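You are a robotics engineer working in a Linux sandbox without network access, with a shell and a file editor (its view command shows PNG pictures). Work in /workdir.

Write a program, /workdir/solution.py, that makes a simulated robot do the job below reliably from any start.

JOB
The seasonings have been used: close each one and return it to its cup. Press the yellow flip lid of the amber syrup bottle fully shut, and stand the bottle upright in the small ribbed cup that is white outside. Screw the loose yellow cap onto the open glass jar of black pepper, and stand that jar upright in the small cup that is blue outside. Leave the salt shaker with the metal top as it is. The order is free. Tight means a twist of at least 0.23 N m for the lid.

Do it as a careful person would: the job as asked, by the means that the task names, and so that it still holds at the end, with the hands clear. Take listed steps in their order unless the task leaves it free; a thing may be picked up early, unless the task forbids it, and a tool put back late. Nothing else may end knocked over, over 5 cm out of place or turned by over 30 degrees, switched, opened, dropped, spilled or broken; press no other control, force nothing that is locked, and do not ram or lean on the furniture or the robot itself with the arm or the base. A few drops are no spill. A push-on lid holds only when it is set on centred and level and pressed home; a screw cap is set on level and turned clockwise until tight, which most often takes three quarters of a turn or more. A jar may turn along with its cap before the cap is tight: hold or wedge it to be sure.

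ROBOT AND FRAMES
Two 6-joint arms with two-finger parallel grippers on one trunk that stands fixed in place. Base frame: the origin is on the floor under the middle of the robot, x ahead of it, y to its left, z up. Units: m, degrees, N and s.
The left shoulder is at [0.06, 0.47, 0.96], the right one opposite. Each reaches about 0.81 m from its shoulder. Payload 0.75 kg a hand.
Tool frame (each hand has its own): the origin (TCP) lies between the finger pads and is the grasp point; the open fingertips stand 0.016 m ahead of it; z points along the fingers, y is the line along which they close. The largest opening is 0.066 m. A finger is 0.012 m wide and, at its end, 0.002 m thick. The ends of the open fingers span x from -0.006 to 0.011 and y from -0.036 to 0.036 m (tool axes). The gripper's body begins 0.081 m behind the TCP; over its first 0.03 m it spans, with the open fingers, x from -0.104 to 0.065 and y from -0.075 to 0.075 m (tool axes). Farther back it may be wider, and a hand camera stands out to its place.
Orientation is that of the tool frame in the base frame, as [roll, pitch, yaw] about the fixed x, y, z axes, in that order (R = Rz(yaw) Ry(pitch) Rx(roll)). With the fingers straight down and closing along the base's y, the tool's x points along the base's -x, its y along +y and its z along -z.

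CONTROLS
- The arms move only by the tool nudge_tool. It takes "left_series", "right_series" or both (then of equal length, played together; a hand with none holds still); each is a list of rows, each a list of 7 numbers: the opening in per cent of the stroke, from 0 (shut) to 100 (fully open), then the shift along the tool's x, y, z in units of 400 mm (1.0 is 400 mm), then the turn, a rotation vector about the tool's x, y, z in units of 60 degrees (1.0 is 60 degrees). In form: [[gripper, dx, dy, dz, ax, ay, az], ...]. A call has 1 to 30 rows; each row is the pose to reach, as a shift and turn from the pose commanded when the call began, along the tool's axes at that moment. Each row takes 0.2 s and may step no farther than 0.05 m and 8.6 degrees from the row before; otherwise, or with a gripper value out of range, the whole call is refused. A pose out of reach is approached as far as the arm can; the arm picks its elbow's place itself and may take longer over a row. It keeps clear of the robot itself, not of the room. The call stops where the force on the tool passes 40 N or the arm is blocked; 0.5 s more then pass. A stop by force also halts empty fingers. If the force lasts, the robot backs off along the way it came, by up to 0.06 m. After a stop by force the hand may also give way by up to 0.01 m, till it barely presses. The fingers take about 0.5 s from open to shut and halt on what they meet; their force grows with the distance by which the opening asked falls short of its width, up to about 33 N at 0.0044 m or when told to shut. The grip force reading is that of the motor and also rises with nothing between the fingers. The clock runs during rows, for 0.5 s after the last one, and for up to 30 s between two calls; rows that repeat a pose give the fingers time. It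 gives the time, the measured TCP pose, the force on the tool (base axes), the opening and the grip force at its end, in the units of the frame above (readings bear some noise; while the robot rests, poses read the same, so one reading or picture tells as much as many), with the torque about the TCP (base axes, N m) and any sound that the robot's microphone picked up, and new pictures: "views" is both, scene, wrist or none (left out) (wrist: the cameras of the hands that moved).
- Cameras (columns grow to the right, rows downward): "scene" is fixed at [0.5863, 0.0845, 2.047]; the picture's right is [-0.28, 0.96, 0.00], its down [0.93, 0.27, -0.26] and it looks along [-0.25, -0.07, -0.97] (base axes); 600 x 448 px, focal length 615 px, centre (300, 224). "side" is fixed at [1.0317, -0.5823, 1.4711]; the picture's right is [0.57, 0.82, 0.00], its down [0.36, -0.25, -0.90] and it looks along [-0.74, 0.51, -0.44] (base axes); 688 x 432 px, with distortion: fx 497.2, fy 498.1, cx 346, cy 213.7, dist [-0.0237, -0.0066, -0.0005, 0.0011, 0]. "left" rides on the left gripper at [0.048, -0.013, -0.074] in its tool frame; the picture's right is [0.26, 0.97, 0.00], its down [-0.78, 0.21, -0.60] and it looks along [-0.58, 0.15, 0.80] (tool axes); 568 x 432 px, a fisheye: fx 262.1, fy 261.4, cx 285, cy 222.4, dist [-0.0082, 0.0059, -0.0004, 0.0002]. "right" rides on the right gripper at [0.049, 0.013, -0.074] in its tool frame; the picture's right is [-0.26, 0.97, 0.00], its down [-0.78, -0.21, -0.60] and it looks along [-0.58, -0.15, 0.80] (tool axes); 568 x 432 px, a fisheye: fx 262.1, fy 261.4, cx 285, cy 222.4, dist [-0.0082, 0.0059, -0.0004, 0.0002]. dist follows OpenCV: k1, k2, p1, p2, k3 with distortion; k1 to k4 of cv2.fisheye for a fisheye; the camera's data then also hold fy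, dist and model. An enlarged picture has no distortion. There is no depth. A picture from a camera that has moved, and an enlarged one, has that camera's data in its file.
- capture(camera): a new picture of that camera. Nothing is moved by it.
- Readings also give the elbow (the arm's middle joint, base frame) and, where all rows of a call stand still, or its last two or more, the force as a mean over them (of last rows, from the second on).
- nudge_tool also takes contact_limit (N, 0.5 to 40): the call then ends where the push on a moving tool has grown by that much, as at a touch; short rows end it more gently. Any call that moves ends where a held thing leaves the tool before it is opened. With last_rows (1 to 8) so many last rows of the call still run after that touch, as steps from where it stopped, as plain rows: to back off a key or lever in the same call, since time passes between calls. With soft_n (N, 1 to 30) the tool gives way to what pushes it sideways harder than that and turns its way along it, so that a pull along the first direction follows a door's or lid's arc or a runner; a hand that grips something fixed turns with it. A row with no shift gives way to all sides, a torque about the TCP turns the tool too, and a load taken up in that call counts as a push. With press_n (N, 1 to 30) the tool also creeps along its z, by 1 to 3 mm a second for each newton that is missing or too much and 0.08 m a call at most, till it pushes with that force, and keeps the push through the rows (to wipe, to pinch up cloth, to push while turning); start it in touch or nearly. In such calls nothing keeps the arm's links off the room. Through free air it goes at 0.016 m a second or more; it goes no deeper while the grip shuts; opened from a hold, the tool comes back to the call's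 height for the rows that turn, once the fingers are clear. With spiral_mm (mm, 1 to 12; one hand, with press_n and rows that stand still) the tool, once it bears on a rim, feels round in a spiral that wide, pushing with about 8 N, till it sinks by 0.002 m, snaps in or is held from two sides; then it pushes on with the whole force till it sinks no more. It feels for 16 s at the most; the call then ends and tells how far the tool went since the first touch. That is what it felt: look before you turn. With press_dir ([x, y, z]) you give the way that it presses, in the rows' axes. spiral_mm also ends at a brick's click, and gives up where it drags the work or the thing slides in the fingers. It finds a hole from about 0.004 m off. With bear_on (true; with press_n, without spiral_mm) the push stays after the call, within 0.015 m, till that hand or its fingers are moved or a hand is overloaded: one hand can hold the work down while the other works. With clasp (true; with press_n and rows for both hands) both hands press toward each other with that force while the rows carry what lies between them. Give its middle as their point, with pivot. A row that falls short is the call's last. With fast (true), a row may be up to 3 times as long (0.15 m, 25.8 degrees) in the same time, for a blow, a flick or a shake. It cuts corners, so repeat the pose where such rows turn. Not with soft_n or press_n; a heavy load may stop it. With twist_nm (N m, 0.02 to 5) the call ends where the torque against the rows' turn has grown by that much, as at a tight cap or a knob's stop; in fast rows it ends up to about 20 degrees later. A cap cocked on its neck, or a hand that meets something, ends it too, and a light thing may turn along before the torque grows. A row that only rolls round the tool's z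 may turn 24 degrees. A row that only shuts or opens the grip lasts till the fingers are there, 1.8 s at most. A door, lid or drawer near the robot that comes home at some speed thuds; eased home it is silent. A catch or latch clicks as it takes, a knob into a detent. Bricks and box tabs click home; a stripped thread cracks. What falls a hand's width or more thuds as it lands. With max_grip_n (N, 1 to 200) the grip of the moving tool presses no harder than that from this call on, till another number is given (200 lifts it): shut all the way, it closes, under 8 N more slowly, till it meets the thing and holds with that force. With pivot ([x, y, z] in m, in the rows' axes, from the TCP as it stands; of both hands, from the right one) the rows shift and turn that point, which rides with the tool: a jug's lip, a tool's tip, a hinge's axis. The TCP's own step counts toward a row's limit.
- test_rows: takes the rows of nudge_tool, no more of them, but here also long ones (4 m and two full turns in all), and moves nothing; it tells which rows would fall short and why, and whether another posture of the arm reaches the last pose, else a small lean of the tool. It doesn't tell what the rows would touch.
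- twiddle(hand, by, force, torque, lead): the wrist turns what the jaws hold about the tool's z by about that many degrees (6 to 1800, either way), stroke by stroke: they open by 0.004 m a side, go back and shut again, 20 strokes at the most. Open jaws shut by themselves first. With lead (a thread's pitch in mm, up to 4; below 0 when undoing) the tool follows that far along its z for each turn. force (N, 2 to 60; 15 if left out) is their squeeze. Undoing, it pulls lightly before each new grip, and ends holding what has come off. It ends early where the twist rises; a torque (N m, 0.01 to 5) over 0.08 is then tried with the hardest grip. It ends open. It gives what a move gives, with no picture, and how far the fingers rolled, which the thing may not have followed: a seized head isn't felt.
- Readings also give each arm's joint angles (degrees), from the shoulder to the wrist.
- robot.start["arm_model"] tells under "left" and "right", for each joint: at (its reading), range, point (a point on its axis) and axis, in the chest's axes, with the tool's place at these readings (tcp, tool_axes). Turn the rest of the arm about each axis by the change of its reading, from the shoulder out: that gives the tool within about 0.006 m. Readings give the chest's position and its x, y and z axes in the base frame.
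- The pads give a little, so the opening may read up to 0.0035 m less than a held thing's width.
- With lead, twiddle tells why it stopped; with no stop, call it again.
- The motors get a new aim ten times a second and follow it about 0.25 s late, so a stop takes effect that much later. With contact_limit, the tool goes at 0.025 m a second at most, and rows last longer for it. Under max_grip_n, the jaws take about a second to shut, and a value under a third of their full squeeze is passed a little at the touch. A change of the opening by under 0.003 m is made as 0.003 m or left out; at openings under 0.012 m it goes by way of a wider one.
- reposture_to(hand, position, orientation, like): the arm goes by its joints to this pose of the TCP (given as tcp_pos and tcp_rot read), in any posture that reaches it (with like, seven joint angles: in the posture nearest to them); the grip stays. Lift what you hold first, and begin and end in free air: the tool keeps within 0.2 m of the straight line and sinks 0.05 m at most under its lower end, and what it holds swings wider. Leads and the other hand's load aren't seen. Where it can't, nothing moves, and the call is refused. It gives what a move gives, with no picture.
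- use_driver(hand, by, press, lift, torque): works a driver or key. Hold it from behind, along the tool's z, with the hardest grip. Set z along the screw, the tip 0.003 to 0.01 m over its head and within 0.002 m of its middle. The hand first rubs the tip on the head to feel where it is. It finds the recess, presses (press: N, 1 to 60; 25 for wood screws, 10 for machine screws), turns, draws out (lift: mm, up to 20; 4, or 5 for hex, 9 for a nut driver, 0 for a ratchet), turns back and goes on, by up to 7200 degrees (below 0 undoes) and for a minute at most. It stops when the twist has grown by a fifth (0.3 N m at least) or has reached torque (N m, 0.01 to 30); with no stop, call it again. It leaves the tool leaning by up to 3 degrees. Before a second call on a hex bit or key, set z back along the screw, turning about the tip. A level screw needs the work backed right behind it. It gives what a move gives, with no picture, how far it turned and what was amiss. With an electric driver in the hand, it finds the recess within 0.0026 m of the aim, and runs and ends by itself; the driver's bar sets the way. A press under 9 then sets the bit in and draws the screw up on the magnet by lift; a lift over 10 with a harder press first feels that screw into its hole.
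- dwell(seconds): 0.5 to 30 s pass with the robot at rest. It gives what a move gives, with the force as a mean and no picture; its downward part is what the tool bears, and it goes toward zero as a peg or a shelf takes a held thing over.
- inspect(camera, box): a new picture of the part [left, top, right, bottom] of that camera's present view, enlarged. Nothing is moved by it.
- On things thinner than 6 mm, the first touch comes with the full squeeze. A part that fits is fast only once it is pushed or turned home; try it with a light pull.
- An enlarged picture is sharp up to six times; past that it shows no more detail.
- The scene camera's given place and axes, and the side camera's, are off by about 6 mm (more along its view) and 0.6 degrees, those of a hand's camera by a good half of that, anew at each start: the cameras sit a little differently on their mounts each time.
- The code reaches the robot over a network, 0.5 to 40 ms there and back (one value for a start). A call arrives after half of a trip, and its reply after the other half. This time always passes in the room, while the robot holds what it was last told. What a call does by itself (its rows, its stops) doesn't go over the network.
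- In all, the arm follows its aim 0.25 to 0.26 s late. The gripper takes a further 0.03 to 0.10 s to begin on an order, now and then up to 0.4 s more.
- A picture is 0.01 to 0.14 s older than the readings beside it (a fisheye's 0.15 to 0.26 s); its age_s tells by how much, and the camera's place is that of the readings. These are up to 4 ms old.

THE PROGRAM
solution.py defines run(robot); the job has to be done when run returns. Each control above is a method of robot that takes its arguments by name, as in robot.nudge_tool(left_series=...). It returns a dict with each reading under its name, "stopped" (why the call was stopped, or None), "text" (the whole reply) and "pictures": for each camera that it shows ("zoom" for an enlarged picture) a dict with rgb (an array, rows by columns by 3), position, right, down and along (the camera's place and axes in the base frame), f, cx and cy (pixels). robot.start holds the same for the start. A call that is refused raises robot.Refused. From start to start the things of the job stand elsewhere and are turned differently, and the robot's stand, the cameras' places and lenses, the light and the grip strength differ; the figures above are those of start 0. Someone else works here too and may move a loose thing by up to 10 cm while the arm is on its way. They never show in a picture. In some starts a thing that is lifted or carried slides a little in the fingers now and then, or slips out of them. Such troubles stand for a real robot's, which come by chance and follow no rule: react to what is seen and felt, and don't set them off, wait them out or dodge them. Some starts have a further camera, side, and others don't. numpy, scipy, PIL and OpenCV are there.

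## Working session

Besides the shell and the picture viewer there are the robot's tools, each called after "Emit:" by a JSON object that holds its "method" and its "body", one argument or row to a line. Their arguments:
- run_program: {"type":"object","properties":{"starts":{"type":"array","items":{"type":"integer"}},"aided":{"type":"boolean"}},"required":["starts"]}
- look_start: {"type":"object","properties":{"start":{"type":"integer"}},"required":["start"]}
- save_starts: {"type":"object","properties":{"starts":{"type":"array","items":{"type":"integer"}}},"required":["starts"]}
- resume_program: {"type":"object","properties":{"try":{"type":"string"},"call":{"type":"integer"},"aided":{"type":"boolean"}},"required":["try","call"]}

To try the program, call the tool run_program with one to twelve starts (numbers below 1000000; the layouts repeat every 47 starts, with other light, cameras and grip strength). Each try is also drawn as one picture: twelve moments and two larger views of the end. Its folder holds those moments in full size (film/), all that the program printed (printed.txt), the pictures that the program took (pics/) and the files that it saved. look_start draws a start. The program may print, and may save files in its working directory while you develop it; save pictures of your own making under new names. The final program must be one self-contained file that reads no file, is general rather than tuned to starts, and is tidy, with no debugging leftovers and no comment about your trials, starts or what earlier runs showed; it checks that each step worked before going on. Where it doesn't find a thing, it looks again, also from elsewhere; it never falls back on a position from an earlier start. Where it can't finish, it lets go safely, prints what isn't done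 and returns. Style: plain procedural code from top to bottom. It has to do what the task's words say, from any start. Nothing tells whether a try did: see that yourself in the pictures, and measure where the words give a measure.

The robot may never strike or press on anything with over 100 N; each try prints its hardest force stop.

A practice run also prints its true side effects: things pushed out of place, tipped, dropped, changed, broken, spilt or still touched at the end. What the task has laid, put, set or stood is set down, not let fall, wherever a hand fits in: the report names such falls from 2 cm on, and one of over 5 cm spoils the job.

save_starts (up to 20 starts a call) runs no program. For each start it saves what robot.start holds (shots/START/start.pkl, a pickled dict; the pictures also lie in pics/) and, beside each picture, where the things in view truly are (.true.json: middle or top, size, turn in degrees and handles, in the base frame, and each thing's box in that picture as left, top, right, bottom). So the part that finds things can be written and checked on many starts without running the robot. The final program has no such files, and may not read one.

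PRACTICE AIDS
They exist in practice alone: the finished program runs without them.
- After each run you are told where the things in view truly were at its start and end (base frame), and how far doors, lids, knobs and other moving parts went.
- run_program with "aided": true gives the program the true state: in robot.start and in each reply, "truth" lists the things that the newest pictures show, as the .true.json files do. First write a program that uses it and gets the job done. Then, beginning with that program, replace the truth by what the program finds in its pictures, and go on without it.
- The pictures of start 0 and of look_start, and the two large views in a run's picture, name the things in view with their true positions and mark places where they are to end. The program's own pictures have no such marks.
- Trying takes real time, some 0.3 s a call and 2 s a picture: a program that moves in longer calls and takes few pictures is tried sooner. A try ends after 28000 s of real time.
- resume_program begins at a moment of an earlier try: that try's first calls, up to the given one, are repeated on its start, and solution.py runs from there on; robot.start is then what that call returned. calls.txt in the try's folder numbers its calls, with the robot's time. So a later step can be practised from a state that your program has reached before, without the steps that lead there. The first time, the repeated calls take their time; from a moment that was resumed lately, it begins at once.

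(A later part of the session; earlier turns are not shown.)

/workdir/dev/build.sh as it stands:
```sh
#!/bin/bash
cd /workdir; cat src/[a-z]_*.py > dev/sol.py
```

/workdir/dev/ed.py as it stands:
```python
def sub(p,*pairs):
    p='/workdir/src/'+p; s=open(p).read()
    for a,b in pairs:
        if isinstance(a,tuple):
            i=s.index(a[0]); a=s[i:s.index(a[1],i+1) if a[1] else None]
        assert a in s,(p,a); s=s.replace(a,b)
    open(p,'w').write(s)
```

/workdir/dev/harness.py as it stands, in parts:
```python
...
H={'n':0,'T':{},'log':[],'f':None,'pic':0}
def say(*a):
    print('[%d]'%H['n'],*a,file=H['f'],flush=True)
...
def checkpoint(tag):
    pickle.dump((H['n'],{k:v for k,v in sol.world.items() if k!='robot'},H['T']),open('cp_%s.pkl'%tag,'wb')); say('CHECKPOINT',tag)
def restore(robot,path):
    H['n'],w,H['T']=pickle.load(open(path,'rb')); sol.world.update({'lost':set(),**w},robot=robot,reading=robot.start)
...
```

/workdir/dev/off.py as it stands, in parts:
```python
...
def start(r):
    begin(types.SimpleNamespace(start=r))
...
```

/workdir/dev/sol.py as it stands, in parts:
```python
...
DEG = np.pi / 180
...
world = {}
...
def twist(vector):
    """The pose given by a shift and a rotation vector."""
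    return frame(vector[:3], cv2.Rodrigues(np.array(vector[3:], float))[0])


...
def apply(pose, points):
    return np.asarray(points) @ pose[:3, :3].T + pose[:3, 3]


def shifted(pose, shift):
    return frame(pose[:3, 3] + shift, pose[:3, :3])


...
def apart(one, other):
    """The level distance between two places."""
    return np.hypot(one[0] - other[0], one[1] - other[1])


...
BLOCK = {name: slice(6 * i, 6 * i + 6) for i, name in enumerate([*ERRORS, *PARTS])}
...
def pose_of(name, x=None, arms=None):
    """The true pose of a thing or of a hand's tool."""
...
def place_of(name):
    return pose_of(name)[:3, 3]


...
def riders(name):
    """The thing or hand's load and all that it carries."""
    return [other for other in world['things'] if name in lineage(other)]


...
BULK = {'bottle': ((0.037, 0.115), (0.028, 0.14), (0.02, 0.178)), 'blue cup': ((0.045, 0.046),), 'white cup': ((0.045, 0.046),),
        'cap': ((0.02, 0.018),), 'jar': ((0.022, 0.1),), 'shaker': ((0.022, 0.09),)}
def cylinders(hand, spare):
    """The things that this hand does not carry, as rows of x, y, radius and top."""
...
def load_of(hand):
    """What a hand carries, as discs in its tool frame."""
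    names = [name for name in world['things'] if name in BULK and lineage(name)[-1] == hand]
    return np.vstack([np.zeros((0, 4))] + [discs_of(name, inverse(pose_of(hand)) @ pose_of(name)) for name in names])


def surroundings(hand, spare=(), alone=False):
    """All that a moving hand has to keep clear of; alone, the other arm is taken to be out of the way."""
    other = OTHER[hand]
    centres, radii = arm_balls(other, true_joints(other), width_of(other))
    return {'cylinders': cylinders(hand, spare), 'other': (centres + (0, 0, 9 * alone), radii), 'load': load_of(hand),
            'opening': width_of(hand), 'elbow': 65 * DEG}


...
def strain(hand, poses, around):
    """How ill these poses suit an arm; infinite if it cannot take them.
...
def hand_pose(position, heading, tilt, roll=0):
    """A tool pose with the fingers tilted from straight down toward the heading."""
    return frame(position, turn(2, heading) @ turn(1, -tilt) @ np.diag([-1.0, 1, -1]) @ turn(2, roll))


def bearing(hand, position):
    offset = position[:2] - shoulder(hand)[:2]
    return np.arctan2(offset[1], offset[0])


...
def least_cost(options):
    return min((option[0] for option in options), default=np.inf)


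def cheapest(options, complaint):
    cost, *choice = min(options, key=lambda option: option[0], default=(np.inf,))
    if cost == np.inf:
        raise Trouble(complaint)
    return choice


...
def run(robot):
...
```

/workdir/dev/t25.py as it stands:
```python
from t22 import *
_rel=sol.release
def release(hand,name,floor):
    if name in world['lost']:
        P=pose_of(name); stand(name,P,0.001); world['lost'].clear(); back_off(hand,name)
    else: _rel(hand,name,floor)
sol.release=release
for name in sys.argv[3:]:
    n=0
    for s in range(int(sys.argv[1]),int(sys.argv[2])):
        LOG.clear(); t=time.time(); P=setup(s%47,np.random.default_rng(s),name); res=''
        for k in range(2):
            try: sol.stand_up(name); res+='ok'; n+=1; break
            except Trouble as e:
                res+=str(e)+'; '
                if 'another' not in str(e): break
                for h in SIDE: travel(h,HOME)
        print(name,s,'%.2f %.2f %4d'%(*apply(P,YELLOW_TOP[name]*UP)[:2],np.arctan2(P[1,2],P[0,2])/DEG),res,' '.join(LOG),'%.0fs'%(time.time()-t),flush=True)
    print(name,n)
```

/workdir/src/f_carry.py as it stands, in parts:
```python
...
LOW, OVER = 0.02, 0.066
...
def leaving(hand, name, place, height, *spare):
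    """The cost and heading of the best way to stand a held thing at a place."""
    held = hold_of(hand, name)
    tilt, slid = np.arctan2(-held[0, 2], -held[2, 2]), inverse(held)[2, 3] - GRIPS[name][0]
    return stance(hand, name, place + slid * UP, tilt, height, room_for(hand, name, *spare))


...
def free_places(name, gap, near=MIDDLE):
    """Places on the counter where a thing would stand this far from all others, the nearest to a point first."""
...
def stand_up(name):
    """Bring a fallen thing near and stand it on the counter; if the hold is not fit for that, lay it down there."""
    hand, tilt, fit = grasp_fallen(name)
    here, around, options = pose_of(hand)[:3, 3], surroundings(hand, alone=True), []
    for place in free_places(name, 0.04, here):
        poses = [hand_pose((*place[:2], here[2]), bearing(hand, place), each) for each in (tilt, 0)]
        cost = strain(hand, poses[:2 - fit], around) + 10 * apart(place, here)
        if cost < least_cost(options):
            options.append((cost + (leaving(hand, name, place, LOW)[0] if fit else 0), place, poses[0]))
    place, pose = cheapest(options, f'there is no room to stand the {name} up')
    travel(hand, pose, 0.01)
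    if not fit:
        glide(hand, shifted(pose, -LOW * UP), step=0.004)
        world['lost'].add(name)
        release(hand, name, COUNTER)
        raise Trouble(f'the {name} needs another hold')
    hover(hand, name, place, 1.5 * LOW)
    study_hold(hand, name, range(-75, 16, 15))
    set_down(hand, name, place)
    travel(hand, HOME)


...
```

```bash
cd /workdir; cat runs/047_start205/log.txt | grep -v "^ " | sed -e 's/| err.*)  HELD bottle/HELD/' | awk 'NR>=3 && NR<=52' | cut -c1-150
```

```text
[90] LOOK 90 scene bottle .73/.9 lid .83/.4 blue .86/1.0 cap .95/1.0 jar .46/1.0 white .74/1.0 shaker .46/1.0 HELD(-1 -2 -0) tilt 90/90
[90] CHECKPOINT lyingbottle_90
[90] >> stand_up bottle
[91] nudge r 3  (340.5 -476.0 1178.8) F (3 1 1) Mz -0.08 j6 2 w53.8 
[91] >> reach_round right bottle -98 -40
[92] nudge r 22  (538.2 -468.0 1060.9) F (-20 4 -8) Mz 0.2 j6 60 w53.8 
[93] LOOK 93 scene bottle .74/.9 lid .83/.4 blue .86/1.0 cap .95/1.0 jar .40/1.0 white .74/1.0 shaker .40/1.0 HELD(-1 -3 -0) tilt 90/90
[94] LOOK 94 right right .92/1.0 bottle .92/.8 lid .66/.8 white .79/1.0 HELD(-2 -2 -0) tilt 90/90
[95] nudge r 10  (602.2 -482.0 980.2) F (-26 7 -5) Mz -0.01 j6 85 w53.8 
[96] LOOK 96 right right .94/1.0 bottle .95/.6 lid .82/.9 white .78/1.0 HELD(-2 -2 -0) tilt 90/90
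[97] nudge r 6  (602.2 -465.1 953.3) F (28 -8 1) Mz 0.22 j6 84 w53.8 
[98] nudge r 3  (601.3 -462.6 958.3) F (2 0 -2) Mz -0.18 j6 82 w53.8 
[99] LOOK 99 right right .94/1.0 bottle .89/.6 lid .84/.9 white .78/1.0 HELD(-2 -1 -0) tilt 90/90
[100] nudge r 5  (602.5 -447.8 941.2) F (26 -6 -1) Mz 0.22 j6 82 w53.8 
[101] LOOK 101 right right .92/1.0 bottle .88/.6 lid .87/1.0 white .73/.7 HELD(-2 -1 -0) tilt 90/90
[102] nudge r 7  (602.5 -447.9 941.2) F (-4 0 -0) Mz -0.18 j6 82 w37.1 
[103] nudge r 5  (601.6 -447.5 953.7) F (1 1 -11) Mz -0.2 j6 84 w37.1 
[104] nudge r 3  (602.6 -447.0 956.1) F (23 -4 -2) Mz 0.11 j6 83 w37.1 
[105] nudge r 24  (398.6 -279.4 983.4) F (-19 -12 -5) Mz -0.01 j6 7 w36.9 
[106] nudge r 3  (395.7 -259.0 957.6) F (-20 -14 -5) Mz -0.01 j6 3 w36.9 
[106] >> hover right bottle 2
[107] nudge r 24  (426.8 -242.6 1105.2) F (14 9 4) Mz -0.06 j6 3 w36.9 
[108] nudge r 9  (390.4 -262.2 1112.5) F (11 9 4) Mz -0.02 j6 5 w36.9 
[108] >> study_hold right bottle
[108] >> side_view left
[109] nudge l 24  (335.9 162.1 1184.0) F (-10 13 -13) Mz 0.0 j6 -3 w66.0 
[110] nudge l 9  (250.2 55.2 1175.8) F (-6 18 -16) Mz 0.0 j6 -2 w66.0 
[112] nudge l 24  (379.9 378.4 1181.2) F (14 -6 10) Mz 0.04 j6 -3 w66.0 
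[113] nudge l 9  (346.1 473.2 1176.3) F (12 -2 10) Mz -0.08 j6 -2 w66.0 
[114] LOOK 111 left left .92/1.0 bottle .67/.7 blue .89/.5 cap .95/1.0 jar .65/1.0 white .38/.3 shaker .51/.8 HELD(-2 -1 -1) tilt 15/15
[114] LOOK 111 left left .92/1.0 bottle .82/.8 blue .87/.5 cap .98/1.0 jar .66/1.0 white .40/.3 shaker .50/.8 HELD(-2 -0 -1) tilt 15/15
[114] LOOK 114 right right .56/.5 bottle .88/.5 lid .73/.6 blue .84/1.0 cap .95/1.0 jar .68/1.0 white .77/.6 HELD(-2 0 -1) tilt 15/15
[114] >> set_down right bottle
[114] >> hover right bottle 1
[115] nudge r 6  (392.9 -259.3 1103.1) F (-12 -6 -14) Mz -0.05 j6 4 w36.9 
[116] LOOK 116 right right .79/.5 bottle .92/.5 lid .75/.7 cap .95/.6 jar .80/.5 white .71/1.0 HELD(-2 -0 -2) tilt 0/1
[117] LOOK 117 scene bottle .66/.3 blue .86/1.0 cap .95/1.0 jar .39/1.0 white .59/.5 shaker .49/1.0 HELD(-2 -1 -2) tilt 0/1
[117] >> lower right bottle 32
[118] nudge r 5  (393.2 -260.8 1089.8) F (11 8 4) Mz -0.03 j6 3 w36.9 
[119] nudge r 6 press_n=3 (393.7 -261.0 1081.6) F (11 7 7) Mz 0.06 j6 3 w36.9 
[120] nudge r 6 press_n=3 (393.9 -260.9 1081.5) F (10 6 8) Mz 0.0 j6 3 w36.9 
[120] >> release right bottle 52
[121] nudge r 3  (391.8 -261.4 1084.8) F (10 8 6) Mz -0.01 j6 3 w65.9 
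[122] nudge r 9  (358.3 -283.1 1134.9) F (-0 1 -9) Mz -0.01 j6 3 w65.9 
[123] LOOK 123 right right .78/1.0 bottle .90/.7 lid .69/.9 cap .96/1.0 jar .64/.9 white .71/1.0 | err  ca(0.5 -4.6) bl(2.0 -3.0) wh(-3.0 -5.9) ja(0.2
[124] nudge r 17  (343.6 -475.6 1180.5) F (-9 2 -12) Mz -0.06 j6 1 w65.9 
[124] >> move_to bottle
[124] >> grasp right bottle 32 30
[124] >> reach_round right bottle 32 30
[125] nudge r 13  (380.4 -341.5 1144.9) F (1 -1 6) Mz 0.08 j6 2 w65.9 
```

```bash
cd /workdir; cat > dev/exp.py <<'EOF'
import harness,sol
from sol import *
CP='/workdir/runs/042_start204/cp_jar_291.pkl'
def f(robot):
    harness.restore(robot,CP)
    sol.begin=lambda robot:None
    world['lost'].add('jar')
    su=sol.stand_up; gf=sol.grasp_fallen
    def s(name):
        harness.checkpoint('lying%s_%d'%(name,harness.H['n'])); su(name)
    def g(name):
        sol.grasp_fallen=gf
        h,t,fit=gf(name); harness.say('FIT',h,t/DEG,fit); return h,t,False
    sol.stand_up=s; sol.grasp_fallen=g
    sol.run(robot)
EOF
```

```text
(no output)
```

Emit:
{"method": "resume_program", "body": {
  "try": "042_start204",
  "call": 291,
  "aided": true
}}

```text
start 204: the program ran to its end; ended at 898 s after 161 calls; force stops 0; side effects: spice tipped; spice was dropped, not set down; picture: runs/048_start204/film.png
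truly, at the start (base frame, m): cane syrup bottle flip lid middle [0.596, -0.168, 1.102], turned to 80.0 degrees (shut 0.0, open 150.0); cane syrup bottle middle [0.613, -0.176, 0.998], turned 65.0 degrees; fat dish top [0.453, -0.383, 0.923], turned -7.0 degrees; spice jar middle [0.491, -0.068, 0.965], turned 70.0 degrees; ramekin top [0.508, 0.311, 0.923], turned 15.0 degrees; drippings dish middle [0.453, -0.383, 0.938], turned -7.0 degrees; salt shaker middle [0.5, -0.507, 0.959], turned -90.0 degrees; ramekin middle [0.508, 0.311, 0.938], turned 15.0 degrees
truly, at the end (base frame, m): cane syrup bottle flip lid middle [0.453, -0.384, 1.094], turned to -0.0 degrees (shut 0.0, open 150.0); cane syrup bottle middle [0.452, -0.383, 1.006], turned 46.0 degrees; fat dish top [0.453, -0.383, 0.923], turned -7.0 degrees; spice jar middle [0.273, 0.339, 0.022], turned 25.0 degrees; ramekin top [0.508, 0.312, 0.923], turned 16.0 degrees; salt shaker middle [0.5, -0.507, 0.959], turned -90.0 degrees; drippings dish middle [0.453, -0.383, 0.938], turned -7.0 degrees; ramekin middle [0.508, 0.312, 0.938], turned 16.0 degrees
truly, parts that move: cane syrup bottle flip lid turns from 0 (shut) to 150 (open) degrees: 80 at the start, -0 to 80 on the way, -0 at the end
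Starting afresh: the jar needs another hold
Starting afresh: the jar cannot be found
Starting afresh: the jar cannot be found
Starting afresh: the jar cannot be found
Not done: the jar is not in the blue cup
```

```bash
cd /workdir; awk '/>> stand_up/{p=1} p' runs/048_start204/log.txt | grep -v "^ " | sed -e 's/| err.*)  HELD jar/HELD/' | head -48 | cut -c1-170
```

```text
[311] >> stand_up jar
[312] nudge l 3  (346.8 474.2 1179.5) F (-5 -2 -7) Mz 0.02 j6 1 w53.4 
[312] >> reach_round left cap -144 -20
[313] nudge l 20  (406.3 259.4 1047.3) F (-8 8 -2) Mz 0.1 j6 -58 w53.4 
[314] LOOK 314 scene lid .91/.8 blue .91/1.0 cap .87/1.0 jar .62/.6 white .70/.7 shaker .33/.4 HELD(-1 4 -1) tilt 90/90 HELD cap(-2 4 -1) tilt 89/90
[315] LOOK 315 left left .96/1.0 blue .87/1.0 cap .88/.7 jar .55/.8 HELD(-1 4 -1) tilt 90/90 HELD cap(-2 4 -1) tilt 89/90
[316] nudge l 9  (363.6 153.2 975.8) F (-8 11 -2) Mz 0.11 j6 -82 w53.4 
[317] LOOK 317 left left .87/1.0 cap .97/1.0 jar .52/.7 white .20/.3 HELD(-1 4 -1) tilt 90/90 HELD cap(-2 3 -1) tilt 90/90
[318] nudge l 3  (364.9 154.2 965.8) F (4 -7 4) Mz 0.17 j6 -82 w53.4 
[319] LOOK 319 left left .87/1.0 cap .98/1.0 jar .50/.7 white .14/.3 HELD(-2 3 -1) tilt 90/90 HELD cap(-2 3 -1) tilt 90/90
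[320] nudge l 6  (372.5 159.6 940.8) F (1 -3 7) Mz 0.13 j6 -81 w53.4 
[321] LOOK 321 left left .93/1.0 cap .92/1.0 jar .51/.7 HELD(-1 3 -1) tilt 90/90 HELD cap(-2 3 -1) tilt 90/90
[322] nudge l 7  (373.3 159.5 940.4) F (-3 3 4) Mz 0.16 j6 -81 w37.8 
[323] nudge l 5  (372.7 159.5 952.1) F (-0 -0 -10) Mz -0.12 j6 -82 w37.8 
[324] nudge l 3  (375.0 157.1 961.8) F (-2 3 -6) Mz 0.04 j6 -81 w37.8 
[324] FIT left -19.97515545571104 True
[325] nudge l 16  (379.3 158.8 966.3) F (-16 16 -6) Mz -0.04 j6 1 w37.8 
[326] nudge l 8  (379.3 157.5 945.0) F (2 -2 5) Mz 0.01 j6 1 w37.8 
[326] >> release left jar 52
[327] nudge l 3  (378.4 158.6 945.4) F (-8 7 -4) Mz -0.05 j6 2 w65.8 heard: thud, thud
[328] nudge l 9  (391.6 145.9 997.5) F (-19 19 -8) Mz -0.03 j6 2 w65.8 heard: thud
[328] PRINT Starting afresh: the jar needs another hold
[328] >> free_hands
[329] nudge l 3  (392.0 146.1 997.9) F (7 -6 4) Mz 0.01 j6 2 w65.8 
[330] nudge l 24  (379.7 437.9 1167.9) F (13 -2 12) Mz -0.05 j6 1 w65.8 
[331] nudge l 5  (350.1 475.4 1179.8) F (11 -1 10) Mz 0.12 j6 0 w65.8 
[332] nudge r 3  (338.8 -471.5 1180.8) F (-1 -2 2) Mz 0.03 j6 0 w65.8 
[332] >> survey
[333] LOOK 333 scene lid .91/.8 blue .91/1.0 white .70/.7 shaker .37/.4 | err  bo(-0.3 -1.3) bl(-1.5 2.6) wh(-1.2 -0.4) sh(2.3 -2.8) 
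[334] nudge l 13  (368.7 360.4 1190.1) F (-8 4 -7) Mz -0.03 j6 13 w65.8 
[336] nudge l 9  (361.2 210.9 1189.6) F (-9 9 -10) Mz 0.02 j6 -9 w65.8 
[338] nudge l 11  (340.0 128.7 1188.9) F (-7 15 -15) Mz -0.12 j6 34 w65.8 
[340] nudge l 24  (370.9 433.2 1183.8) F (11 -3 9) Mz 0.07 j6 6 w65.8 
[341] nudge l 5  (350.1 474.3 1178.8) F (12 -2 10) Mz 0.07 j6 1 w65.8 
[342] nudge r 12  (371.7 -360.6 1187.2) F (-10 -4 -12) Mz -0.03 j6 11 w65.8 
[344] nudge r 9  (361.6 -209.7 1186.6) F (-9 -8 -11) Mz 0.01 j6 -11 w65.8 
[346] nudge r 11  (340.8 -127.8 1186.6) F (-8 -15 -15) Mz 0.16 j6 32 w65.8 
[348] nudge r 24  (367.6 -431.5 1180.5) F (12 3 10) Mz -0.09 j6 5 w65.8 
[349] nudge r 5  (345.4 -471.5 1176.7) F (13 1 9) Mz -0.06 j6 0 w65.8 
[349] LOOK 333 scene lid .90/.8 blue .90/1.0 white .69/.7 shaker .38/.4 | err  bo(-1.7 -1.1) bl(0.8 1.0) wh(-2.0 -0.5) sh(2.0 -2.2) 
[349] LOOK 335 left left .88/1.0 blue .87/1.0 | err  bo(-2.1 -1.2) bl(-1.5 1.2) wh(-2.5 -0.5) sh(1.9 -2.2) 
[349] LOOK 337 left left .85/1.0 blue .89/1.0 | err  bo(-2.5 -1.6) bl(-3.7 0.3) wh(-3.1 -0.9) sh(1.8 -2.2) 
[349] LOOK 339 left left .89/1.0 blue .84/1.0 | err  bo(-2.4 -1.4) bl(-2.9 0.6) wh(-2.9 -0.8) sh(1.8 -2.2) 
[349] LOOK 337 left left .79/1.0 blue .90/1.0 | err  bo(-2.3 -1.4) bl(-2.6 0.8) wh(-2.8 -0.7) sh(1.8 -2.2) 
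[349] LOOK 339 left left .88/1.0 blue .85/1.0 | err  bo(-2.5 -1.1) bl(-3.4 1.9) wh(-3.0 -0.3) sh(1.8 -2.0) 
[349] LOOK 335 left left .94/1.0 blue .88/1.0 | err  bo(-2.3 -1.3) bl(-2.5 1.0) wh(-2.8 -0.6) sh(1.9 -2.2) 
[349] LOOK 339 left left .82/1.0 blue .83/1.0 | err  bo(-1.9 -1.4) bl(-0.5 0.5) wh(-2.3 -0.8) sh(1.9 -2.2) 
[349] LOOK 335 left left .94/1.0 blue .86/1.0 | err  bo(-2.1 -1.2) bl(-1.4 1.1) wh(-2.5 -0.6) sh(1.9 -2.2) 
```

```bash
cd /workdir; python - <<'EOF'
import pickle,glob
f=glob.glob('runs/048_start204/cp_lyingjar*')[0]
n,w,T=pickle.load(open(f,'rb')); print(f,w['edge'])
EOF
```

```text
runs/048_start204/cp_lyingjar_311.pkl 0.3380000000000001
```

```bash
cd /workdir/dev; cat > /tmp/e.py <<'EOF'
from ed import sub
sub('f_carry.py', (('''    here, around, options = pose_of(hand)[:3, 3], surroundings''','''    place, pose = cheapest(options, f'there is no room to stand'''), '''    here, around, options = pose_of(hand)[:3, 3], surroundings(hand, alone=True), []
    for place in free_places(name, 0.04, here):
        for swing in np.array([-45, 0, 45]) * DEG:
            poses = [hand_pose((*place[:2], here[2]), bearing(hand, place) + swing, each) for each in (tilt, 0)]
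            cost = abs(swing) + 10 * apart(place, here)
            if cost < least_cost(options) and apply(poses[0], load_of(hand)[:, :3])[:, 0].min() > world['edge'] + 0.03:
                cost += strain(hand, poses[:2 - fit], around) + (leaving(hand, name, place, LOW)[0] if fit else 0)
                options.append((cost, place, poses[0]))
'''))
EOF
PYTHONPATH=. python /tmp/e.py; bash build.sh; (timeout 550 python t25.py 0 48 jar > /tmp/a.txt 2>&1 &  timeout 550 python t25.py 0 48 bottle > /tmp/b.txt 2>&1; wait); cat /tmp/a.txt /tmp/b.txt | grep -v " ok " | cut -c1-120; awk '{print $NF}' /tmp/a.txt /tmp/b.txt | sort | uniq -c | tr '\n' ' '; sed -i "s#^CP=.*#CP='/workdir/runs/048_start204/cp_lyingjar_311.pkl'#; s#^    world\['lost'\].add('jar')#    fh,sv=sol.free_hands,sol.survey\n    def once(): sol.free_hands,sol.survey=fh,sv\n    sol.free_hands=lambda:None; sol.survey=once#" exp.py; cat exp.py
```

```text
jar 12 0.73 0.23   10 neither hand reaches the fallen jar;   0s
jar 16 0.56 -0.05  -81 the right arm does not reach;  5.8 5.3 1s
jar 46
bottle 8 0.59 0.02   41 neither hand reaches the fallen bottle;   0s
bottle 11 0.76 -0.33  -30 neither hand reaches the fallen bottle;   0s
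bottle 12 0.70 0.07   10 neither hand reaches the fallen bottle;   0s
bottle 20 0.75 -0.13   17 neither hand reaches the fallen bottle;   0s
bottle 22 0.67 -0.21  -53 neither hand reaches the fallen bottle;   0s
bottle 43
     23 0s      39 1s      22 2s       8 3s       1 43       1 46       1 4s       2 5s       1 7s import harness,sol
from sol import *
CP='/workdir/runs/048_start204/cp_lyingjar_311.pkl'
def f(robot):
    harness.restore(robot,CP)
    sol.begin=lambda robot:None
    fh,sv=sol.free_hands,sol.survey
    def once(): sol.free_hands,sol.survey=fh,sv
    sol.free_hands=lambda:None; sol.survey=once
    su=sol.stand_up; gf=sol.grasp_fallen
    def s(name):
        harness.checkpoint('lying%s_%d'%(name,harness.H['n'])); su(name)
    def g(name):
        sol.grasp_fallen=gf
        h,t,fit=gf(name); harness.say('FIT',h,t/DEG,fit); return h,t,False
    sol.stand_up=s; sol.grasp_fallen=g
    sol.run(robot)
```

Emit:
{"method": "resume_program", "body": {
  "try": "048_start204",
  "call": 311,
  "aided": true
}}

```text
start 204: the program ran to its end; ended at 745 s after 111 calls; force stops 0; side effects: none; picture: runs/049_start204/film.png
truly, at the start (base frame, m): cane syrup bottle flip lid middle [0.596, -0.168, 1.102], turned to 80.0 degrees (shut 0.0, open 150.0); cane syrup bottle middle [0.613, -0.176, 0.998], turned 65.0 degrees; fat dish top [0.453, -0.383, 0.923], turned -7.0 degrees; spice jar middle [0.491, -0.068, 0.965], turned 70.0 degrees; ramekin top [0.508, 0.311, 0.923], turned 15.0 degrees; drippings dish middle [0.453, -0.383, 0.938], turned -7.0 degrees; salt shaker middle [0.5, -0.507, 0.959], turned -90.0 degrees; ramekin middle [0.508, 0.311, 0.938], turned 15.0 degrees
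truly, at the end (base frame, m): cane syrup bottle flip lid middle [0.453, -0.384, 1.094], turned to -0.0 degrees (shut 0.0, open 150.0); cane syrup bottle middle [0.452, -0.383, 1.006], turned 46.0 degrees; spice jar middle [0.51, 0.31, 0.973], turned -123.0 degrees; ramekin top [0.509, 0.312, 0.923], turned 16.0 degrees; lid middle [0.51, 0.31, 1.018], turned 167.0 degrees; salt shaker middle [0.5, -0.507, 0.959], turned -90.0 degrees; drippings dish middle [0.453, -0.383, 0.938], turned -7.0 degrees; ramekin middle [0.509, 0.312, 0.938], turned 16.0 degrees
truly, parts that move: cane syrup bottle flip lid turns from 0 (shut) to 150 (open) degrees: 80 at the start, -0 to 80 on the way, -0 at the end
Starting afresh: the jar needs another hold
```

```bash
cd /workdir; cat > dev/exp_move.py <<'EOF'
import harness,sol
from sol import *
def f(robot):
    rng=np.random.default_rng(int(robot.start['pictures']['scene']['rgb'].sum())%100000)
    S={'blind':False,'step':None}; used=set()
    def fake(name,tag):
        if tag in used or world['things'][name]['parent']: return False
        used.add(tag)
        if rng.uniform()>0.65: return False
        x,y,r,_=cylinders(None,riders(name)).T; p=place_of(name)
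        for _ in range(300):
            a=rng.uniform(0,7); d=rng.uniform(0.025,0.1)*np.array([np.cos(a),np.sin(a),0]); q=p+d
            if q[0]>world['edge']+BULK[name][0][0] and (np.hypot(x-q[0],y-q[1])-r).min()>BULK[name][0][0]+0.015: break
        t=world['things'][name]; world['things'][name]=dict(t,base=shifted(t['base'],d)); S['blind']=rng.uniform()<0.5
        sol.print('FAKE',tag,np.round(d[:2]*1000),'late' if S['blind'] else 'early'); return True
    lk,nd,pk,dn,ap=sol.look,sol.need,sol.pick,sol.draw_near,sol.approach
    sol.look=lambda c,v=None: {n:1 for n in world['things']} if S['blind'] else lk(c,v)
    def need(*names):
        S['blind']=False; nd(*names)
        n='cap' if names==('jar','cap') else names[0]
        if not(n=='cap' and 'cap on' in world['done']): fake(n,'need '+' '.join(names))
    def draw_near(*a):
        try: dn(*a)
        finally: S['blind']=False
    def approach(hand,name,goal):
        n={'bottle':'white cup','jar':'blue cup','cap':'jar'}[name]; p=place_of(n)
        if fake(n,'carry '+name): goal=goal+place_of(n)-p
        ch=sol.check_hold
        if S['blind']: sol.check_hold=lambda h,n:None
        try: ap(hand,name,goal)
        finally: S['blind']=False; sol.check_hold=ch
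    sol.need,sol.draw_near,sol.approach=need,draw_near,approach
    sol.run(robot)
EOF
cp dev/exp_move.py dev/exp.py
```

```text
(no output)
```

Emit:
{"method": "run_program", "body": {
  "starts": [206,207,208,209]
}}

```text
start 206: the program ran to its end; ended at 564 s after 329 calls; force stops 0; side effects: none; picture: runs/050_start206/film.png
truly, at the start (base frame, m): cane syrup bottle flip lid middle [0.385, -0.139, 1.102], turned to 80.0 degrees (shut 0.0, open 150.0); cane syrup bottle middle [0.387, -0.12, 0.998], turned 175.0 degrees; fat dish top [0.402, -0.29, 0.923], turned 159.0 degrees; spice jar middle [0.484, 0.089, 0.965], turned 35.0 degrees; ramekin top [0.459, 0.317, 0.923], turned 36.0 degrees; salt shaker middle [0.45, -0.433, 0.959], turned -90.0 degrees; drippings dish middle [0.402, -0.29, 0.938], turned 159.0 degrees; ramekin middle [0.459, 0.317, 0.938], turned 36.0 degrees; lid middle [0.45, 0.157, 0.924], turned -90.0 degrees
truly, at the end (base frame, m): cane syrup bottle flip lid middle [0.401, -0.287, 1.094], turned to -0.0 degrees (shut 0.0, open 150.0); cane syrup bottle middle [0.401, -0.288, 1.006], turned 155.0 degrees; fat dish top [0.402, -0.29, 0.923], turned 159.0 degrees; spice jar middle [0.459, 0.316, 0.973], turned 49.0 degrees; ramekin top [0.459, 0.317, 0.923], turned 36.0 degrees; lid middle [0.459, 0.316, 1.018], turned -10.0 degrees; salt shaker middle [0.45, -0.433, 0.959], turned -90.0 degrees; ramekin middle [0.459, 0.317, 0.938], turned 36.0 degrees; drippings dish middle [0.402, -0.29, 0.938], turned 159.0 degrees
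truly, parts that move: cane syrup bottle flip lid turns from 0 (shut) to 150 (open) degrees: 80 at the start, -0 to 80 on the way, -0 at the end
FAKE need bottle white cup [-19.  28.] late
Starting afresh: the bottle has moved
FAKE carry bottle [-14. -21.] late
Starting afresh: the white cup is not where it was
FAKE carry jar [-70.  -2.] early

start 207: the program ran to its end; ended at 671 s after 338 calls; force stops 0; side effects: none; picture: runs/050_start207/film.png
truly, at the start (base frame, m): cane syrup bottle flip lid middle [0.402, 0.098, 1.102], turned to 80.0 degrees (shut 0.0, open 150.0); cane syrup bottle middle [0.409, 0.08, 0.998], turned 20.0 degrees; fat dish top [0.416, -0.28, 0.923], turned 51.0 degrees; spice jar middle [0.351, 0.168, 0.965], turned -171.0 degrees; ramekin top [0.388, 0.349, 0.923], turned -52.0 degrees; salt shaker middle [0.45, -0.392, 0.959], turned -90.0 degrees; drippings dish middle [0.416, -0.28, 0.938], turned 51.0 degrees; ramekin middle [0.388, 0.349, 0.938], turned -52.0 degrees; lid middle [0.45, 0.198, 0.924], turned -90.0 degrees; disposer button middle [0.628, -0.642, 0.933], slid to -0.0 (shut 0.0, open 0.006)
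truly, at the end (base frame, m): cane syrup bottle flip lid middle [0.417, -0.28, 1.094], turned to -0.0 degrees (shut 0.0, open 150.0); cane syrup bottle middle [0.417, -0.28, 1.006], turned 4.0 degrees; fat dish top [0.416, -0.28, 0.923], turned 52.0 degrees; spice jar middle [0.388, 0.347, 0.973], turned -144.0 degrees; ramekin top [0.388, 0.349, 0.923], turned -52.0 degrees; lid middle [0.388, 0.347, 1.018], turned 35.0 degrees; salt shaker middle [0.45, -0.392, 0.959], turned -90.0 degrees; ramekin middle [0.388, 0.349, 0.938], turned -52.0 degrees; drippings dish middle [0.416, -0.28, 0.938], turned 52.0 degrees; disposer button middle [0.628, -0.642, 0.933], slid to -0.0 (shut 0.0, open 0.006); soap spout collar middle [0.634, -0.746, 1.031], turned to 0.0 degrees (shut 0.0, open 60.0); soap pump middle [0.634, -0.762, 1.053], slid to -0.0 (shut 0.0, open 0.014)
truly, parts that move: cane syrup bottle flip lid turns from 0 (shut) to 150 (open) degrees: 80 at the start, -0 to 80 on the way, -0 at the end; disposer button slides from 0 (shut) to 6 (open) mm: -0 at the start, -0 to -0 on the way, -0 at the end; soap pump slides from 0 (shut) to 14 (open) mm: -0 at the start, -0 to -0 on the way, -0 at the end; soap spout collar turns from 0 (shut) to 60 (open) degrees: 0 at the start, 0 to 0 on the way, 0 at the end
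FAKE need bottle white cup [69. 27.] early
Starting afresh: the bottle is not where it was
FAKE carry bottle [-68.  12.] early
Starting afresh: the white cup is not where it was
FAKE carry cap [14. 44.] late
FAKE need jar blue cup [-20. -21.] late
Starting afresh: the jar has moved
FAKE carry jar [ 22. -32.] early

start 208: the program ran to its end; ended at 609 s after 322 calls; force stops 0; side effects: syrup tipped; picture: runs/050_start208/film.png
truly, at the start (base frame, m): cane syrup bottle flip lid middle [0.563, -0.211, 1.102], turned to 80.0 degrees (shut 0.0, open 150.0); cane syrup bottle middle [0.565, -0.23, 0.998], turned 7.0 degrees; fat dish top [0.518, -0.354, 0.923], turned -67.0 degrees; spice jar middle [0.322, 0.032, 0.965], turned -53.0 degrees; ramekin top [0.519, 0.308, 0.923], turned 162.0 degrees; salt shaker middle [0.45, -0.48, 0.959], turned -90.0 degrees; drippings dish middle [0.518, -0.354, 0.938], turned -67.0 degrees; ramekin middle [0.519, 0.308, 0.938], turned 162.0 degrees
truly, at the end (base frame, m): cane syrup bottle flip lid middle [0.504, -0.086, 0.938], turned to 0.0 degrees (shut 0.0, open 150.0); cane syrup bottle middle [0.586, -0.117, 0.938], turned 69.0 degrees; fat dish top [0.518, -0.355, 0.923], turned -69.0 degrees; spice jar middle [0.522, 0.308, 0.973], turned -11.0 degrees; ramekin top [0.519, 0.308, 0.923], turned 162.0 degrees; salt shaker middle [0.45, -0.48, 0.959], turned -90.0 degrees; lid middle [0.522, 0.308, 1.018], turned 28.0 degrees; drippings dish middle [0.518, -0.355, 0.938], turned -69.0 degrees; ramekin middle [0.519, 0.308, 0.938], turned 162.0 degrees
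truly, parts that move: cane syrup bottle flip lid turns from 0 (shut) to 150 (open) degrees: 80 at the start, -0 to 80 on the way, 0 at the end
FAKE need bottle white cup [-36.  33.] late
Starting afresh: the bottle has moved
FAKE carry bottle [ 10. -25.] early
Starting afresh: the left hand has nowhere to look from
Putting down: the left hand has nowhere to look from
Putting down: the left hand has nowhere to look from
FAKE need jar cap [  3. -77.] early
FAKE carry cap [-4. 32.] early
FAKE need jar blue cup [26.  5.] late
Starting afresh: the jar is not where it was
FAKE carry jar [ 58. -39.] early

start 209: the program ran to its end; ended at 603 s after 322 calls; force stops 0; side effects: none; picture: runs/050_start209/film.png
truly, at the start (base frame, m): cane syrup bottle flip lid middle [0.425, -0.047, 1.102], turned to 80.0 degrees (shut 0.0, open 150.0); cane syrup bottle middle [0.414, -0.062, 0.998], turned -36.0 degrees; fat dish top [0.547, -0.295, 0.923], turned -64.0 degrees; spice jar middle [0.367, 0.025, 0.965], turned 121.0 degrees; ramekin top [0.508, 0.341, 0.923], turned -31.0 degrees; salt shaker middle [0.45, -0.448, 0.959], turned -90.0 degrees; ramekin middle [0.508, 0.341, 0.938], turned -31.0 degrees; drippings dish middle [0.547, -0.295, 0.938], turned -64.0 degrees; lid middle [0.45, 0.142, 0.924], turned -90.0 degrees
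truly, at the end (base frame, m): cane syrup bottle flip lid middle [0.557, -0.305, 1.094], turned to -0.0 degrees (shut 0.0, open 150.0); cane syrup bottle middle [0.557, -0.305, 1.006], turned -67.0 degrees; fat dish top [0.554, -0.305, 0.923], turned -60.0 degrees; spice jar middle [0.508, 0.342, 0.973], turned 160.0 degrees; ramekin top [0.508, 0.341, 0.923], turned -31.0 degrees; salt shaker middle [0.45, -0.448, 0.959], turned -90.0 degrees; lid middle [0.508, 0.342, 1.018], turned 34.0 degrees; ramekin middle [0.508, 0.341, 0.938], turned -31.0 degrees; drippings dish middle [0.554, -0.305, 0.938], turned -60.0 degrees
truly, parts that move: cane syrup bottle flip lid turns from 0 (shut) to 150 (open) degrees: 80 at the start, -0 to 80 on the way, -0 at the end
FAKE need bottle [-75. -54.] late
Starting afresh: the bottle is not where it was
FAKE need bottle white cup [  3. -30.] late
Starting afresh: the bottle has moved
FAKE carry bottle [-43. -68.] early
FAKE need jar cap [-30.  25.] late
FAKE need jar blue cup [ 10. -33.] early
Starting afresh: the jar has moved
```

```bash
cd /workdir; awk '/FAKE carry bottle/{p=1} p' runs/050_start208/log.txt | grep -v "^ " | sed -e 's/| err.*//' | head -90 | cut -c1-170
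```

```text
[83] PRINT FAKE carry bottle [ 10. -25.] early
[83] >> hover right bottle 1
[84] nudge r 6  (537.1 -281.7 1092.4) F (17 7 1) Mz 0.07 j6 -1 w37.7 
[85] LOOK 85 right right .56/.6 bottle .89/.5 lid .76/.8 white .13/.4 
[86] LOOK 86 scene bottle .74/.4 blue .83/1.0 cap .95/1.0 jar .49/1.0 white .24/.4 
[87] nudge r 10  (538.0 -282.7 1154.2) F (-10 -4 -12) Mz -0.06 j6 0 w37.7 
[88] >> study_hold right bottle
[88] >> side_view left
[89] nudge l 24  (334.3 154.1 1178.5) F (-10 13 -12) Mz 0.0 j6 0 w66.0 
[90] nudge l 5  (295.3 94.3 1180.1) F (-8 16 -14) Mz -0.03 j6 0 w66.0 
[92] nudge l 24  (361.4 425.3 1181.8) F (12 -3 10) Mz -0.02 j6 0 w66.0 
[93] nudge l 5  (336.7 474.2 1177.0) F (11 -1 9) Mz -0.02 j6 0 w66.0 
[94] LOOK 91 left left .91/1.0 bottle .89/.7 blue .81/.7 cap .99/1.0 jar .66/1.0 white .27/.7 shaker .52/1.0 
[94] LOOK 91 left left .91/1.0 jar .67/1.0 white .47/.8 shaker .44/1.0 bottle .88/.7 blue .80/.7 cap .97/1.0 
[94] LOOK 94 right right .66/.5 bottle .86/.5 lid .76/.8 
[94] >> hover right bottle 4
[95] nudge r 4  (535.0 -334.0 1152.4) F (15 4 4) Mz 0.14 j6 1 w37.7 
[96] LOOK 96 right right .50/.5 bottle .89/.5 lid .75/.8 white .07/.3 
[96] >> hover right bottle 4
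[97] nudge r 4  (533.7 -385.6 1153.7) F (17 4 2) Mz -0.05 j6 0 w37.7 
[98] LOOK 98 right right .46/.5 bottle .88/.5 lid .72/.8 
[99] LOOK 99 scene bottle .73/.4 blue .83/1.0 cap .95/1.0 jar .49/1.0 white .15/.7 shaker .57/1.0 
[99] DETECT white cup False  0.1s 
[99] >> side_view left
[99] PRINT Starting afresh: the left hand has nowhere to look from
[99] >> free_hands
[100] nudge l 3  (335.1 474.9 1176.3) F (8 0 6) Mz 0.02 j6 0 w66.0 
[100] >> park right bottle
[100] >> study_hold right bottle
[100] >> side_view left
[100] PRINT Putting down: the left hand has nowhere to look from
[100] >> park right bottle
[100] >> study_hold right bottle
[100] >> side_view left
[100] PRINT Putting down: the left hand has nowhere to look from
[100] >> park right bottle
[101] nudge r 6 press_n=3 (532.2 -385.9 1137.2) F (16 2 3) Mz 0.05 j6 0 w37.7 
[102] nudge r 6 press_n=3 (531.1 -384.7 1124.7) F (14 1 5) Mz 0.06 j6 0 w37.7 
[103] nudge r 6 press_n=3 (530.0 -384.3 1124.3) F (12 1 6) Mz 0.06 j6 0 w37.7 
[104] nudge r 6 press_n=4 (530.0 -383.8 1124.3) F (13 1 7) Mz 0.08 j6 0 w37.6 
[105] nudge r 6 press_n=5 (529.7 -383.4 1124.0) F (11 2 8) Mz 0.05 j6 0 w37.6 
[106] nudge r 6 press_n=6 (529.3 -383.1 1124.1) F (10 2 8) Mz 0.05 j6 0 w37.6 
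[106] >> release right bottle 52
[107] nudge r 3  (527.2 -382.3 1124.1) F (15 2 5) Mz 0.08 j6 0 w65.6 
[108] nudge r 9  (479.8 -393.6 1163.9) F (13 3 4) Mz -0.07 j6 0 w65.6 
[109] nudge r 3  (476.2 -394.3 1166.5) F (12 0 5) Mz 0.0 j6 0 w65.6 
[110] nudge r 12  (339.3 -472.7 1184.9) F (2 -1 -8) Mz 0.06 j6 2 w65.6 
[110] >> survey
[111] LOOK 111 scene bottle .00/.4 lid .00/.6 blue .82/1.0 cap .95/1.0 jar .49/1.0 white .27/.5 shaker .56/1.0 
[112] nudge l 12  (367.9 360.2 1188.1) F (-11 4 -12) Mz 0.0 j6 11 w66.0 
[114] nudge l 9  (362.0 209.4 1189.6) F (-9 8 -10) Mz 0.0 j6 -11 w66.0 
[116] nudge l 11  (341.6 128.0 1189.3) F (-8 15 -16) Mz -0.13 j6 31 w66.0 
[118] nudge l 24  (361.4 433.6 1185.6) F (13 -4 10) Mz 0.04 j6 5 w66.0 
[119] nudge l 5  (339.3 473.9 1177.4) F (12 -1 10) Mz 0.07 j6 0 w66.0 
[120] nudge r 12  (366.9 -361.0 1192.3) F (-10 -5 -8) Mz 0.02 j6 14 w65.6 
[122] nudge r 9  (360.7 -209.9 1189.6) F (-8 -7 -9) Mz 0.0 j6 -8 w65.6 
[124] nudge r 11  (339.6 -128.1 1189.7) F (-8 -13 -12) Mz 0.18 j6 35 w65.6 
[126] nudge r 24  (365.1 -432.9 1183.1) F (11 3 7) Mz 0.0 j6 7 w65.6 
[127] nudge r 5  (343.5 -471.8 1178.4) F (11 2 6) Mz -0.08 j6 3 w65.6 
[127] LOOK 111 scene bottle .07/.4 lid .00/.6 blue .82/1.0 cap .92/1.0 jar .55/1.0 white .71/.5 shaker .52/1.0 
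[127] LOOK 113 left left .91/1.0 blue .88/.9 cap .97/1.0 
[127] LOOK 115 left left .84/1.0 blue .85/1.0 cap .98/1.0 jar .65/1.0 
[127] LOOK 117 left left .89/1.0 blue .84/1.0 cap .98/1.0 jar .62/.7 
[127] LOOK 115 left left .84/1.0 blue .87/1.0 cap .97/1.0 jar .67/1.0 
[127] LOOK 117 left left .88/1.0 blue .84/1.0 cap .99/1.0 jar .60/.7 
[127] LOOK 113 left left .93/1.0 blue .87/1.0 cap .98/1.0 
[127] LOOK 117 left left .90/1.0 blue .81/1.0 cap .98/1.0 jar .62/.5 
[127] LOOK 113 left left .92/1.0 blue .89/1.0 cap .98/1.0 
[127] LOOK 115 left left .85/1.0 blue .84/1.0 cap .97/1.0 jar .65/1.0 
[127] LOOK 121 right right .81/1.0 bottle .08/.3 lid .13/.3 cap .94/1.0 white .71/.6 shaker .57/1.0 
[127] LOOK 123 right right .89/1.0 cap .94/1.0 jar .58/1.0 white .77/.7 
[127] LOOK 125 right right .84/1.0 white .73/.7 shaker .63/.8 bottle .12/.5 lid .26/.7 blue .89/.7 cap .96/1.0 jar .62/1.0 
[127] LOOK 123 right right .90/1.0 cap .95/.7 jar .63/1.0 white .78/.7 
[127] LOOK 125 right right .84/1.0 bottle .12/.5 lid .37/.7 blue .88/.7 cap .95/1.0 jar .60/1.0 white .69/.4 shaker .63/.7 
[127] LOOK 121 right right .81/1.0 cap .94/1.0 white .71/.5 shaker .58/1.0 bottle .00/.8 lid .00/.7 blue .69/.3 
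[127] LOOK 125 right right .85/1.0 bottle .20/.3 cap .96/1.0 jar .60/1.0 white .71/.7 shaker .64/.8 
[127] LOOK 121 right right .82/1.0 cap .94/1.0 white .75/.6 shaker .61/1.0 bottle .00/.5 lid .00/.6 blue .63/.3 
[127] LOOK 123 right right .89/1.0 bottle .00/.3 cap .92/1.0 jar .60/1.0 white .77/.7 
[127] STEP bottle
[127] CHECKPOINT bottle_127
[128] LOOK 128 scene bottle .00/.4 lid .00/.5 blue .83/1.0 cap .95/1.0 jar .49/1.0 white .69/.6 shaker .54/1.0 
[128] STEP cap on
[128] CHECKPOINT capon_128
[129] LOOK 129 scene bottle .00/.4 lid .00/.5 blue .83/1.0 cap .95/1.0 jar .48/1.0 white .69/.6 shaker .54/1.0 
[129] PRINT FAKE need jar cap [  3. -77.] early
[129] >> move_to jar
[129] >> grasp left jar -58 30
[129] >> reach_round left jar -58 30
[130] nudge l 25  (389.7 177.5 1100.7) F (1 -0 6) Mz 0.01 j6 0 w66.0 
[131] LOOK 131 scene white .68/.6 shaker .54/1.0 bottle .00/.4 lid .00/.5 blue .68/.4 cap .00/1.0 jar .49/1.0 
```

```bash
cd /workdir/dev; cat > t27.py <<'EOF'
import sys,glob,pickle,re; sys.path.insert(0,'/workdir/dev')
import numpy as np, sol
from sol import *
LAY=pickle.load(open('layouts.pkl','rb')); n=0
for d in sorted(glob.glob('/workdir/runs/0[3-4]*_start*')):
    s=int(d.split('start')[1]); T=LAY[s%47][1]; out=[]
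    for tag,names in (('lid',None),('bottle',('bottle','white cup','blue cup','shaker')),('capon',('jar','cap','white cup','blue cup')),('jar',('blue cup','white cup','shaker'))):
        fs=sorted(glob.glob(d+f'/cp_{tag}_*.pkl'),key=lambda f:int(re.findall(r'_(\d+).pkl',f)[0]))
        if not fs: continue
        try: _,w,_=pickle.load(open(fs[0],'rb'))
        except Exception as e: continue
        n+=tag=='lid'
        for m in names or BULK:
            if m in w['things'] and m in T and not w['things'][m]['parent']:
                p=(w['things'][m]['base']@twist(w['x'][BLOCK[m]]))[:3,3]
                if apart(p,T[m][:3,3])>0.02: out.append(f'{tag}:{m} {1000*apart(p,T[m][:3,3]):.0f}')
    if out: print(d[-12:],out)
print(n)
EOF
python t27.py; awk '/FAKE carry bottle/{p=1} p' ../runs/050_start209/log.txt | grep -v "^ " | sed -e 's/| err.*//' | head -48 | cut -c1-150
```

```text
047_start205 ['bottle:bottle 90']
55
[105] PRINT FAKE carry bottle [-43. -68.] early
[105] >> hover right bottle 1
[106] nudge r 13  (486.9 -257.6 1094.6) F (18 10 2) Mz 0.08 j6 0 w37.0 
[107] LOOK 107 right right .60/.5 bottle .91/.5 lid .87/.7 blue .75/.5 white .10/.3 
[108] LOOK 108 scene blue .87/1.0 cap .94/1.0 jar .42/1.0 white .06/.5 shaker .35/1.0 
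[109] nudge r 10  (487.6 -259.5 1150.9) F (-11 -5 -13) Mz -0.06 j6 2 w37.0 
[110] nudge r 3  (487.1 -257.9 1152.0) F (1 2 -5) Mz 0.03 j6 0 w37.0 
[111] LOOK 111 right right .46/.5 bottle .90/.5 lid .84/.7 blue .75/.6 
[111] >> hover right bottle 4
[112] nudge r 4  (493.1 -314.2 1156.9) F (18 6 5) Mz 0.02 j6 1 w37.0 
[113] LOOK 113 right right .61/.5 bottle .85/.5 lid .81/.7 
[113] >> hover right bottle 4
[114] nudge r 4  (496.3 -368.2 1155.4) F (18 4 4) Mz 0.01 j6 1 w37.0 
[115] LOOK 115 right right .72/.5 bottle .86/.5 lid .83/.7 
[116] LOOK 116 scene bottle .67/.3 blue .87/1.0 cap .94/1.0 jar .42/1.0 white .11/.5 
[116] >> side_view left
[117] nudge l 24  (357.2 123.6 1188.1) F (-12 14 -16) Mz 0.11 j6 -2 w66.0 
[118] nudge l 7  (291.5 31.2 1175.6) F (-12 21 -18) Mz 0.1 j6 -1 w66.0 
[120] nudge l 24  (379.6 394.4 1189.2) F (12 -4 11) Mz -0.03 j6 0 w66.0 
[121] nudge l 7  (342.2 473.5 1177.3) F (12 -1 11) Mz 0.09 j6 -2 w66.0 
[121] LOOK 119 left left .90/1.0 jar .68/1.0 white .11/.8 shaker .57/1.0 bottle .93/.7 cap .98/1.0 
[121] DETECT white cup True  0.1s 
[121] >> hover right bottle 4
[122] nudge r 5  (523.6 -335.8 1156.6) F (-16 -5 -14) Mz 0.0 j6 2 w37.0 
[123] LOOK 123 right right .63/.5 bottle .87/.5 lid .87/.7 
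[123] >> hover right bottle 4
[124] nudge r 4  (547.4 -309.7 1154.0) F (-18 -4 -15) Mz -0.03 j6 1 w37.0 
[125] LOOK 125 right right .63/.5 bottle .85/.4 lid .88/.7 
[126] LOOK 126 scene blue .87/1.0 cap .93/1.0 jar .42/1.0 white .74/.4 shaker .16/.3 
[127] nudge r 3  (548.5 -309.1 1144.0) F (7 1 5) Mz 0.05 j6 1 w37.0 
[128] nudge r 3  (548.3 -308.2 1138.9) F (8 1 5) Mz 0.06 j6 1 w37.0 
[129] nudge r 3  (546.6 -308.6 1137.3) F (-9 -4 -12) Mz -0.01 j6 1 w37.0 
[130] nudge r 3  (546.5 -307.8 1137.4) F (-3 -2 -4) Mz 0.05 j6 1 w37.0 
[131] nudge r 3  (547.3 -307.0 1138.5) F (-6 0 -6) Mz 0.03 j6 1 w37.0 
[132] nudge r 3  (547.7 -307.5 1138.9) F (-8 -1 -8) Mz 0.04 j6 1 w37.0 
[133] nudge r 3  (548.0 -309.0 1139.1) F (-6 0 -6) Mz 0.05 j6 1 w37.0 
[134] LOOK 134 right right .63/.5 bottle .85/.5 lid .85/.7 
[135] LOOK 135 scene blue .87/1.0 cap .94/1.0 jar .42/1.0 white .71/.4 shaker .13/.3 
[135] >> lower right bottle 18
[136] nudge r 13  (548.7 -310.0 1094.6) F (1 -1 5) Mz 0.05 j6 2 w37.0 
[137] nudge r 6 press_n=3 (550.2 -308.4 1086.9) F (8 0 10) Mz 0.05 j6 2 w37.0 
[138] nudge r 6 press_n=3 (551.1 -307.4 1087.0) F (10 3 15) Mz 0.02 j6 2 w37.0 
[138] >> release right bottle 53
[139] nudge r 3  (548.0 -307.2 1080.6) F (8 2 5) Mz 0.05 j6 1 w66.0 
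[140] nudge r 9  (506.4 -321.4 1111.1) F (18 3 4) Mz -0.05 j6 2 w66.0 
[141] LOOK 141 right right .62/1.0 bottle .92/.6 lid .75/.9 
[142] nudge r 14  (342.0 -463.7 1171.5) F (2 2 -9) Mz -0.04 j6 3 w66.0 
[143] LOOK 143 scene lid .86/.8 blue .87/1.0 cap .94/1.0 jar .43/1.0 white .77/.7 shaker .40/1.0 
```

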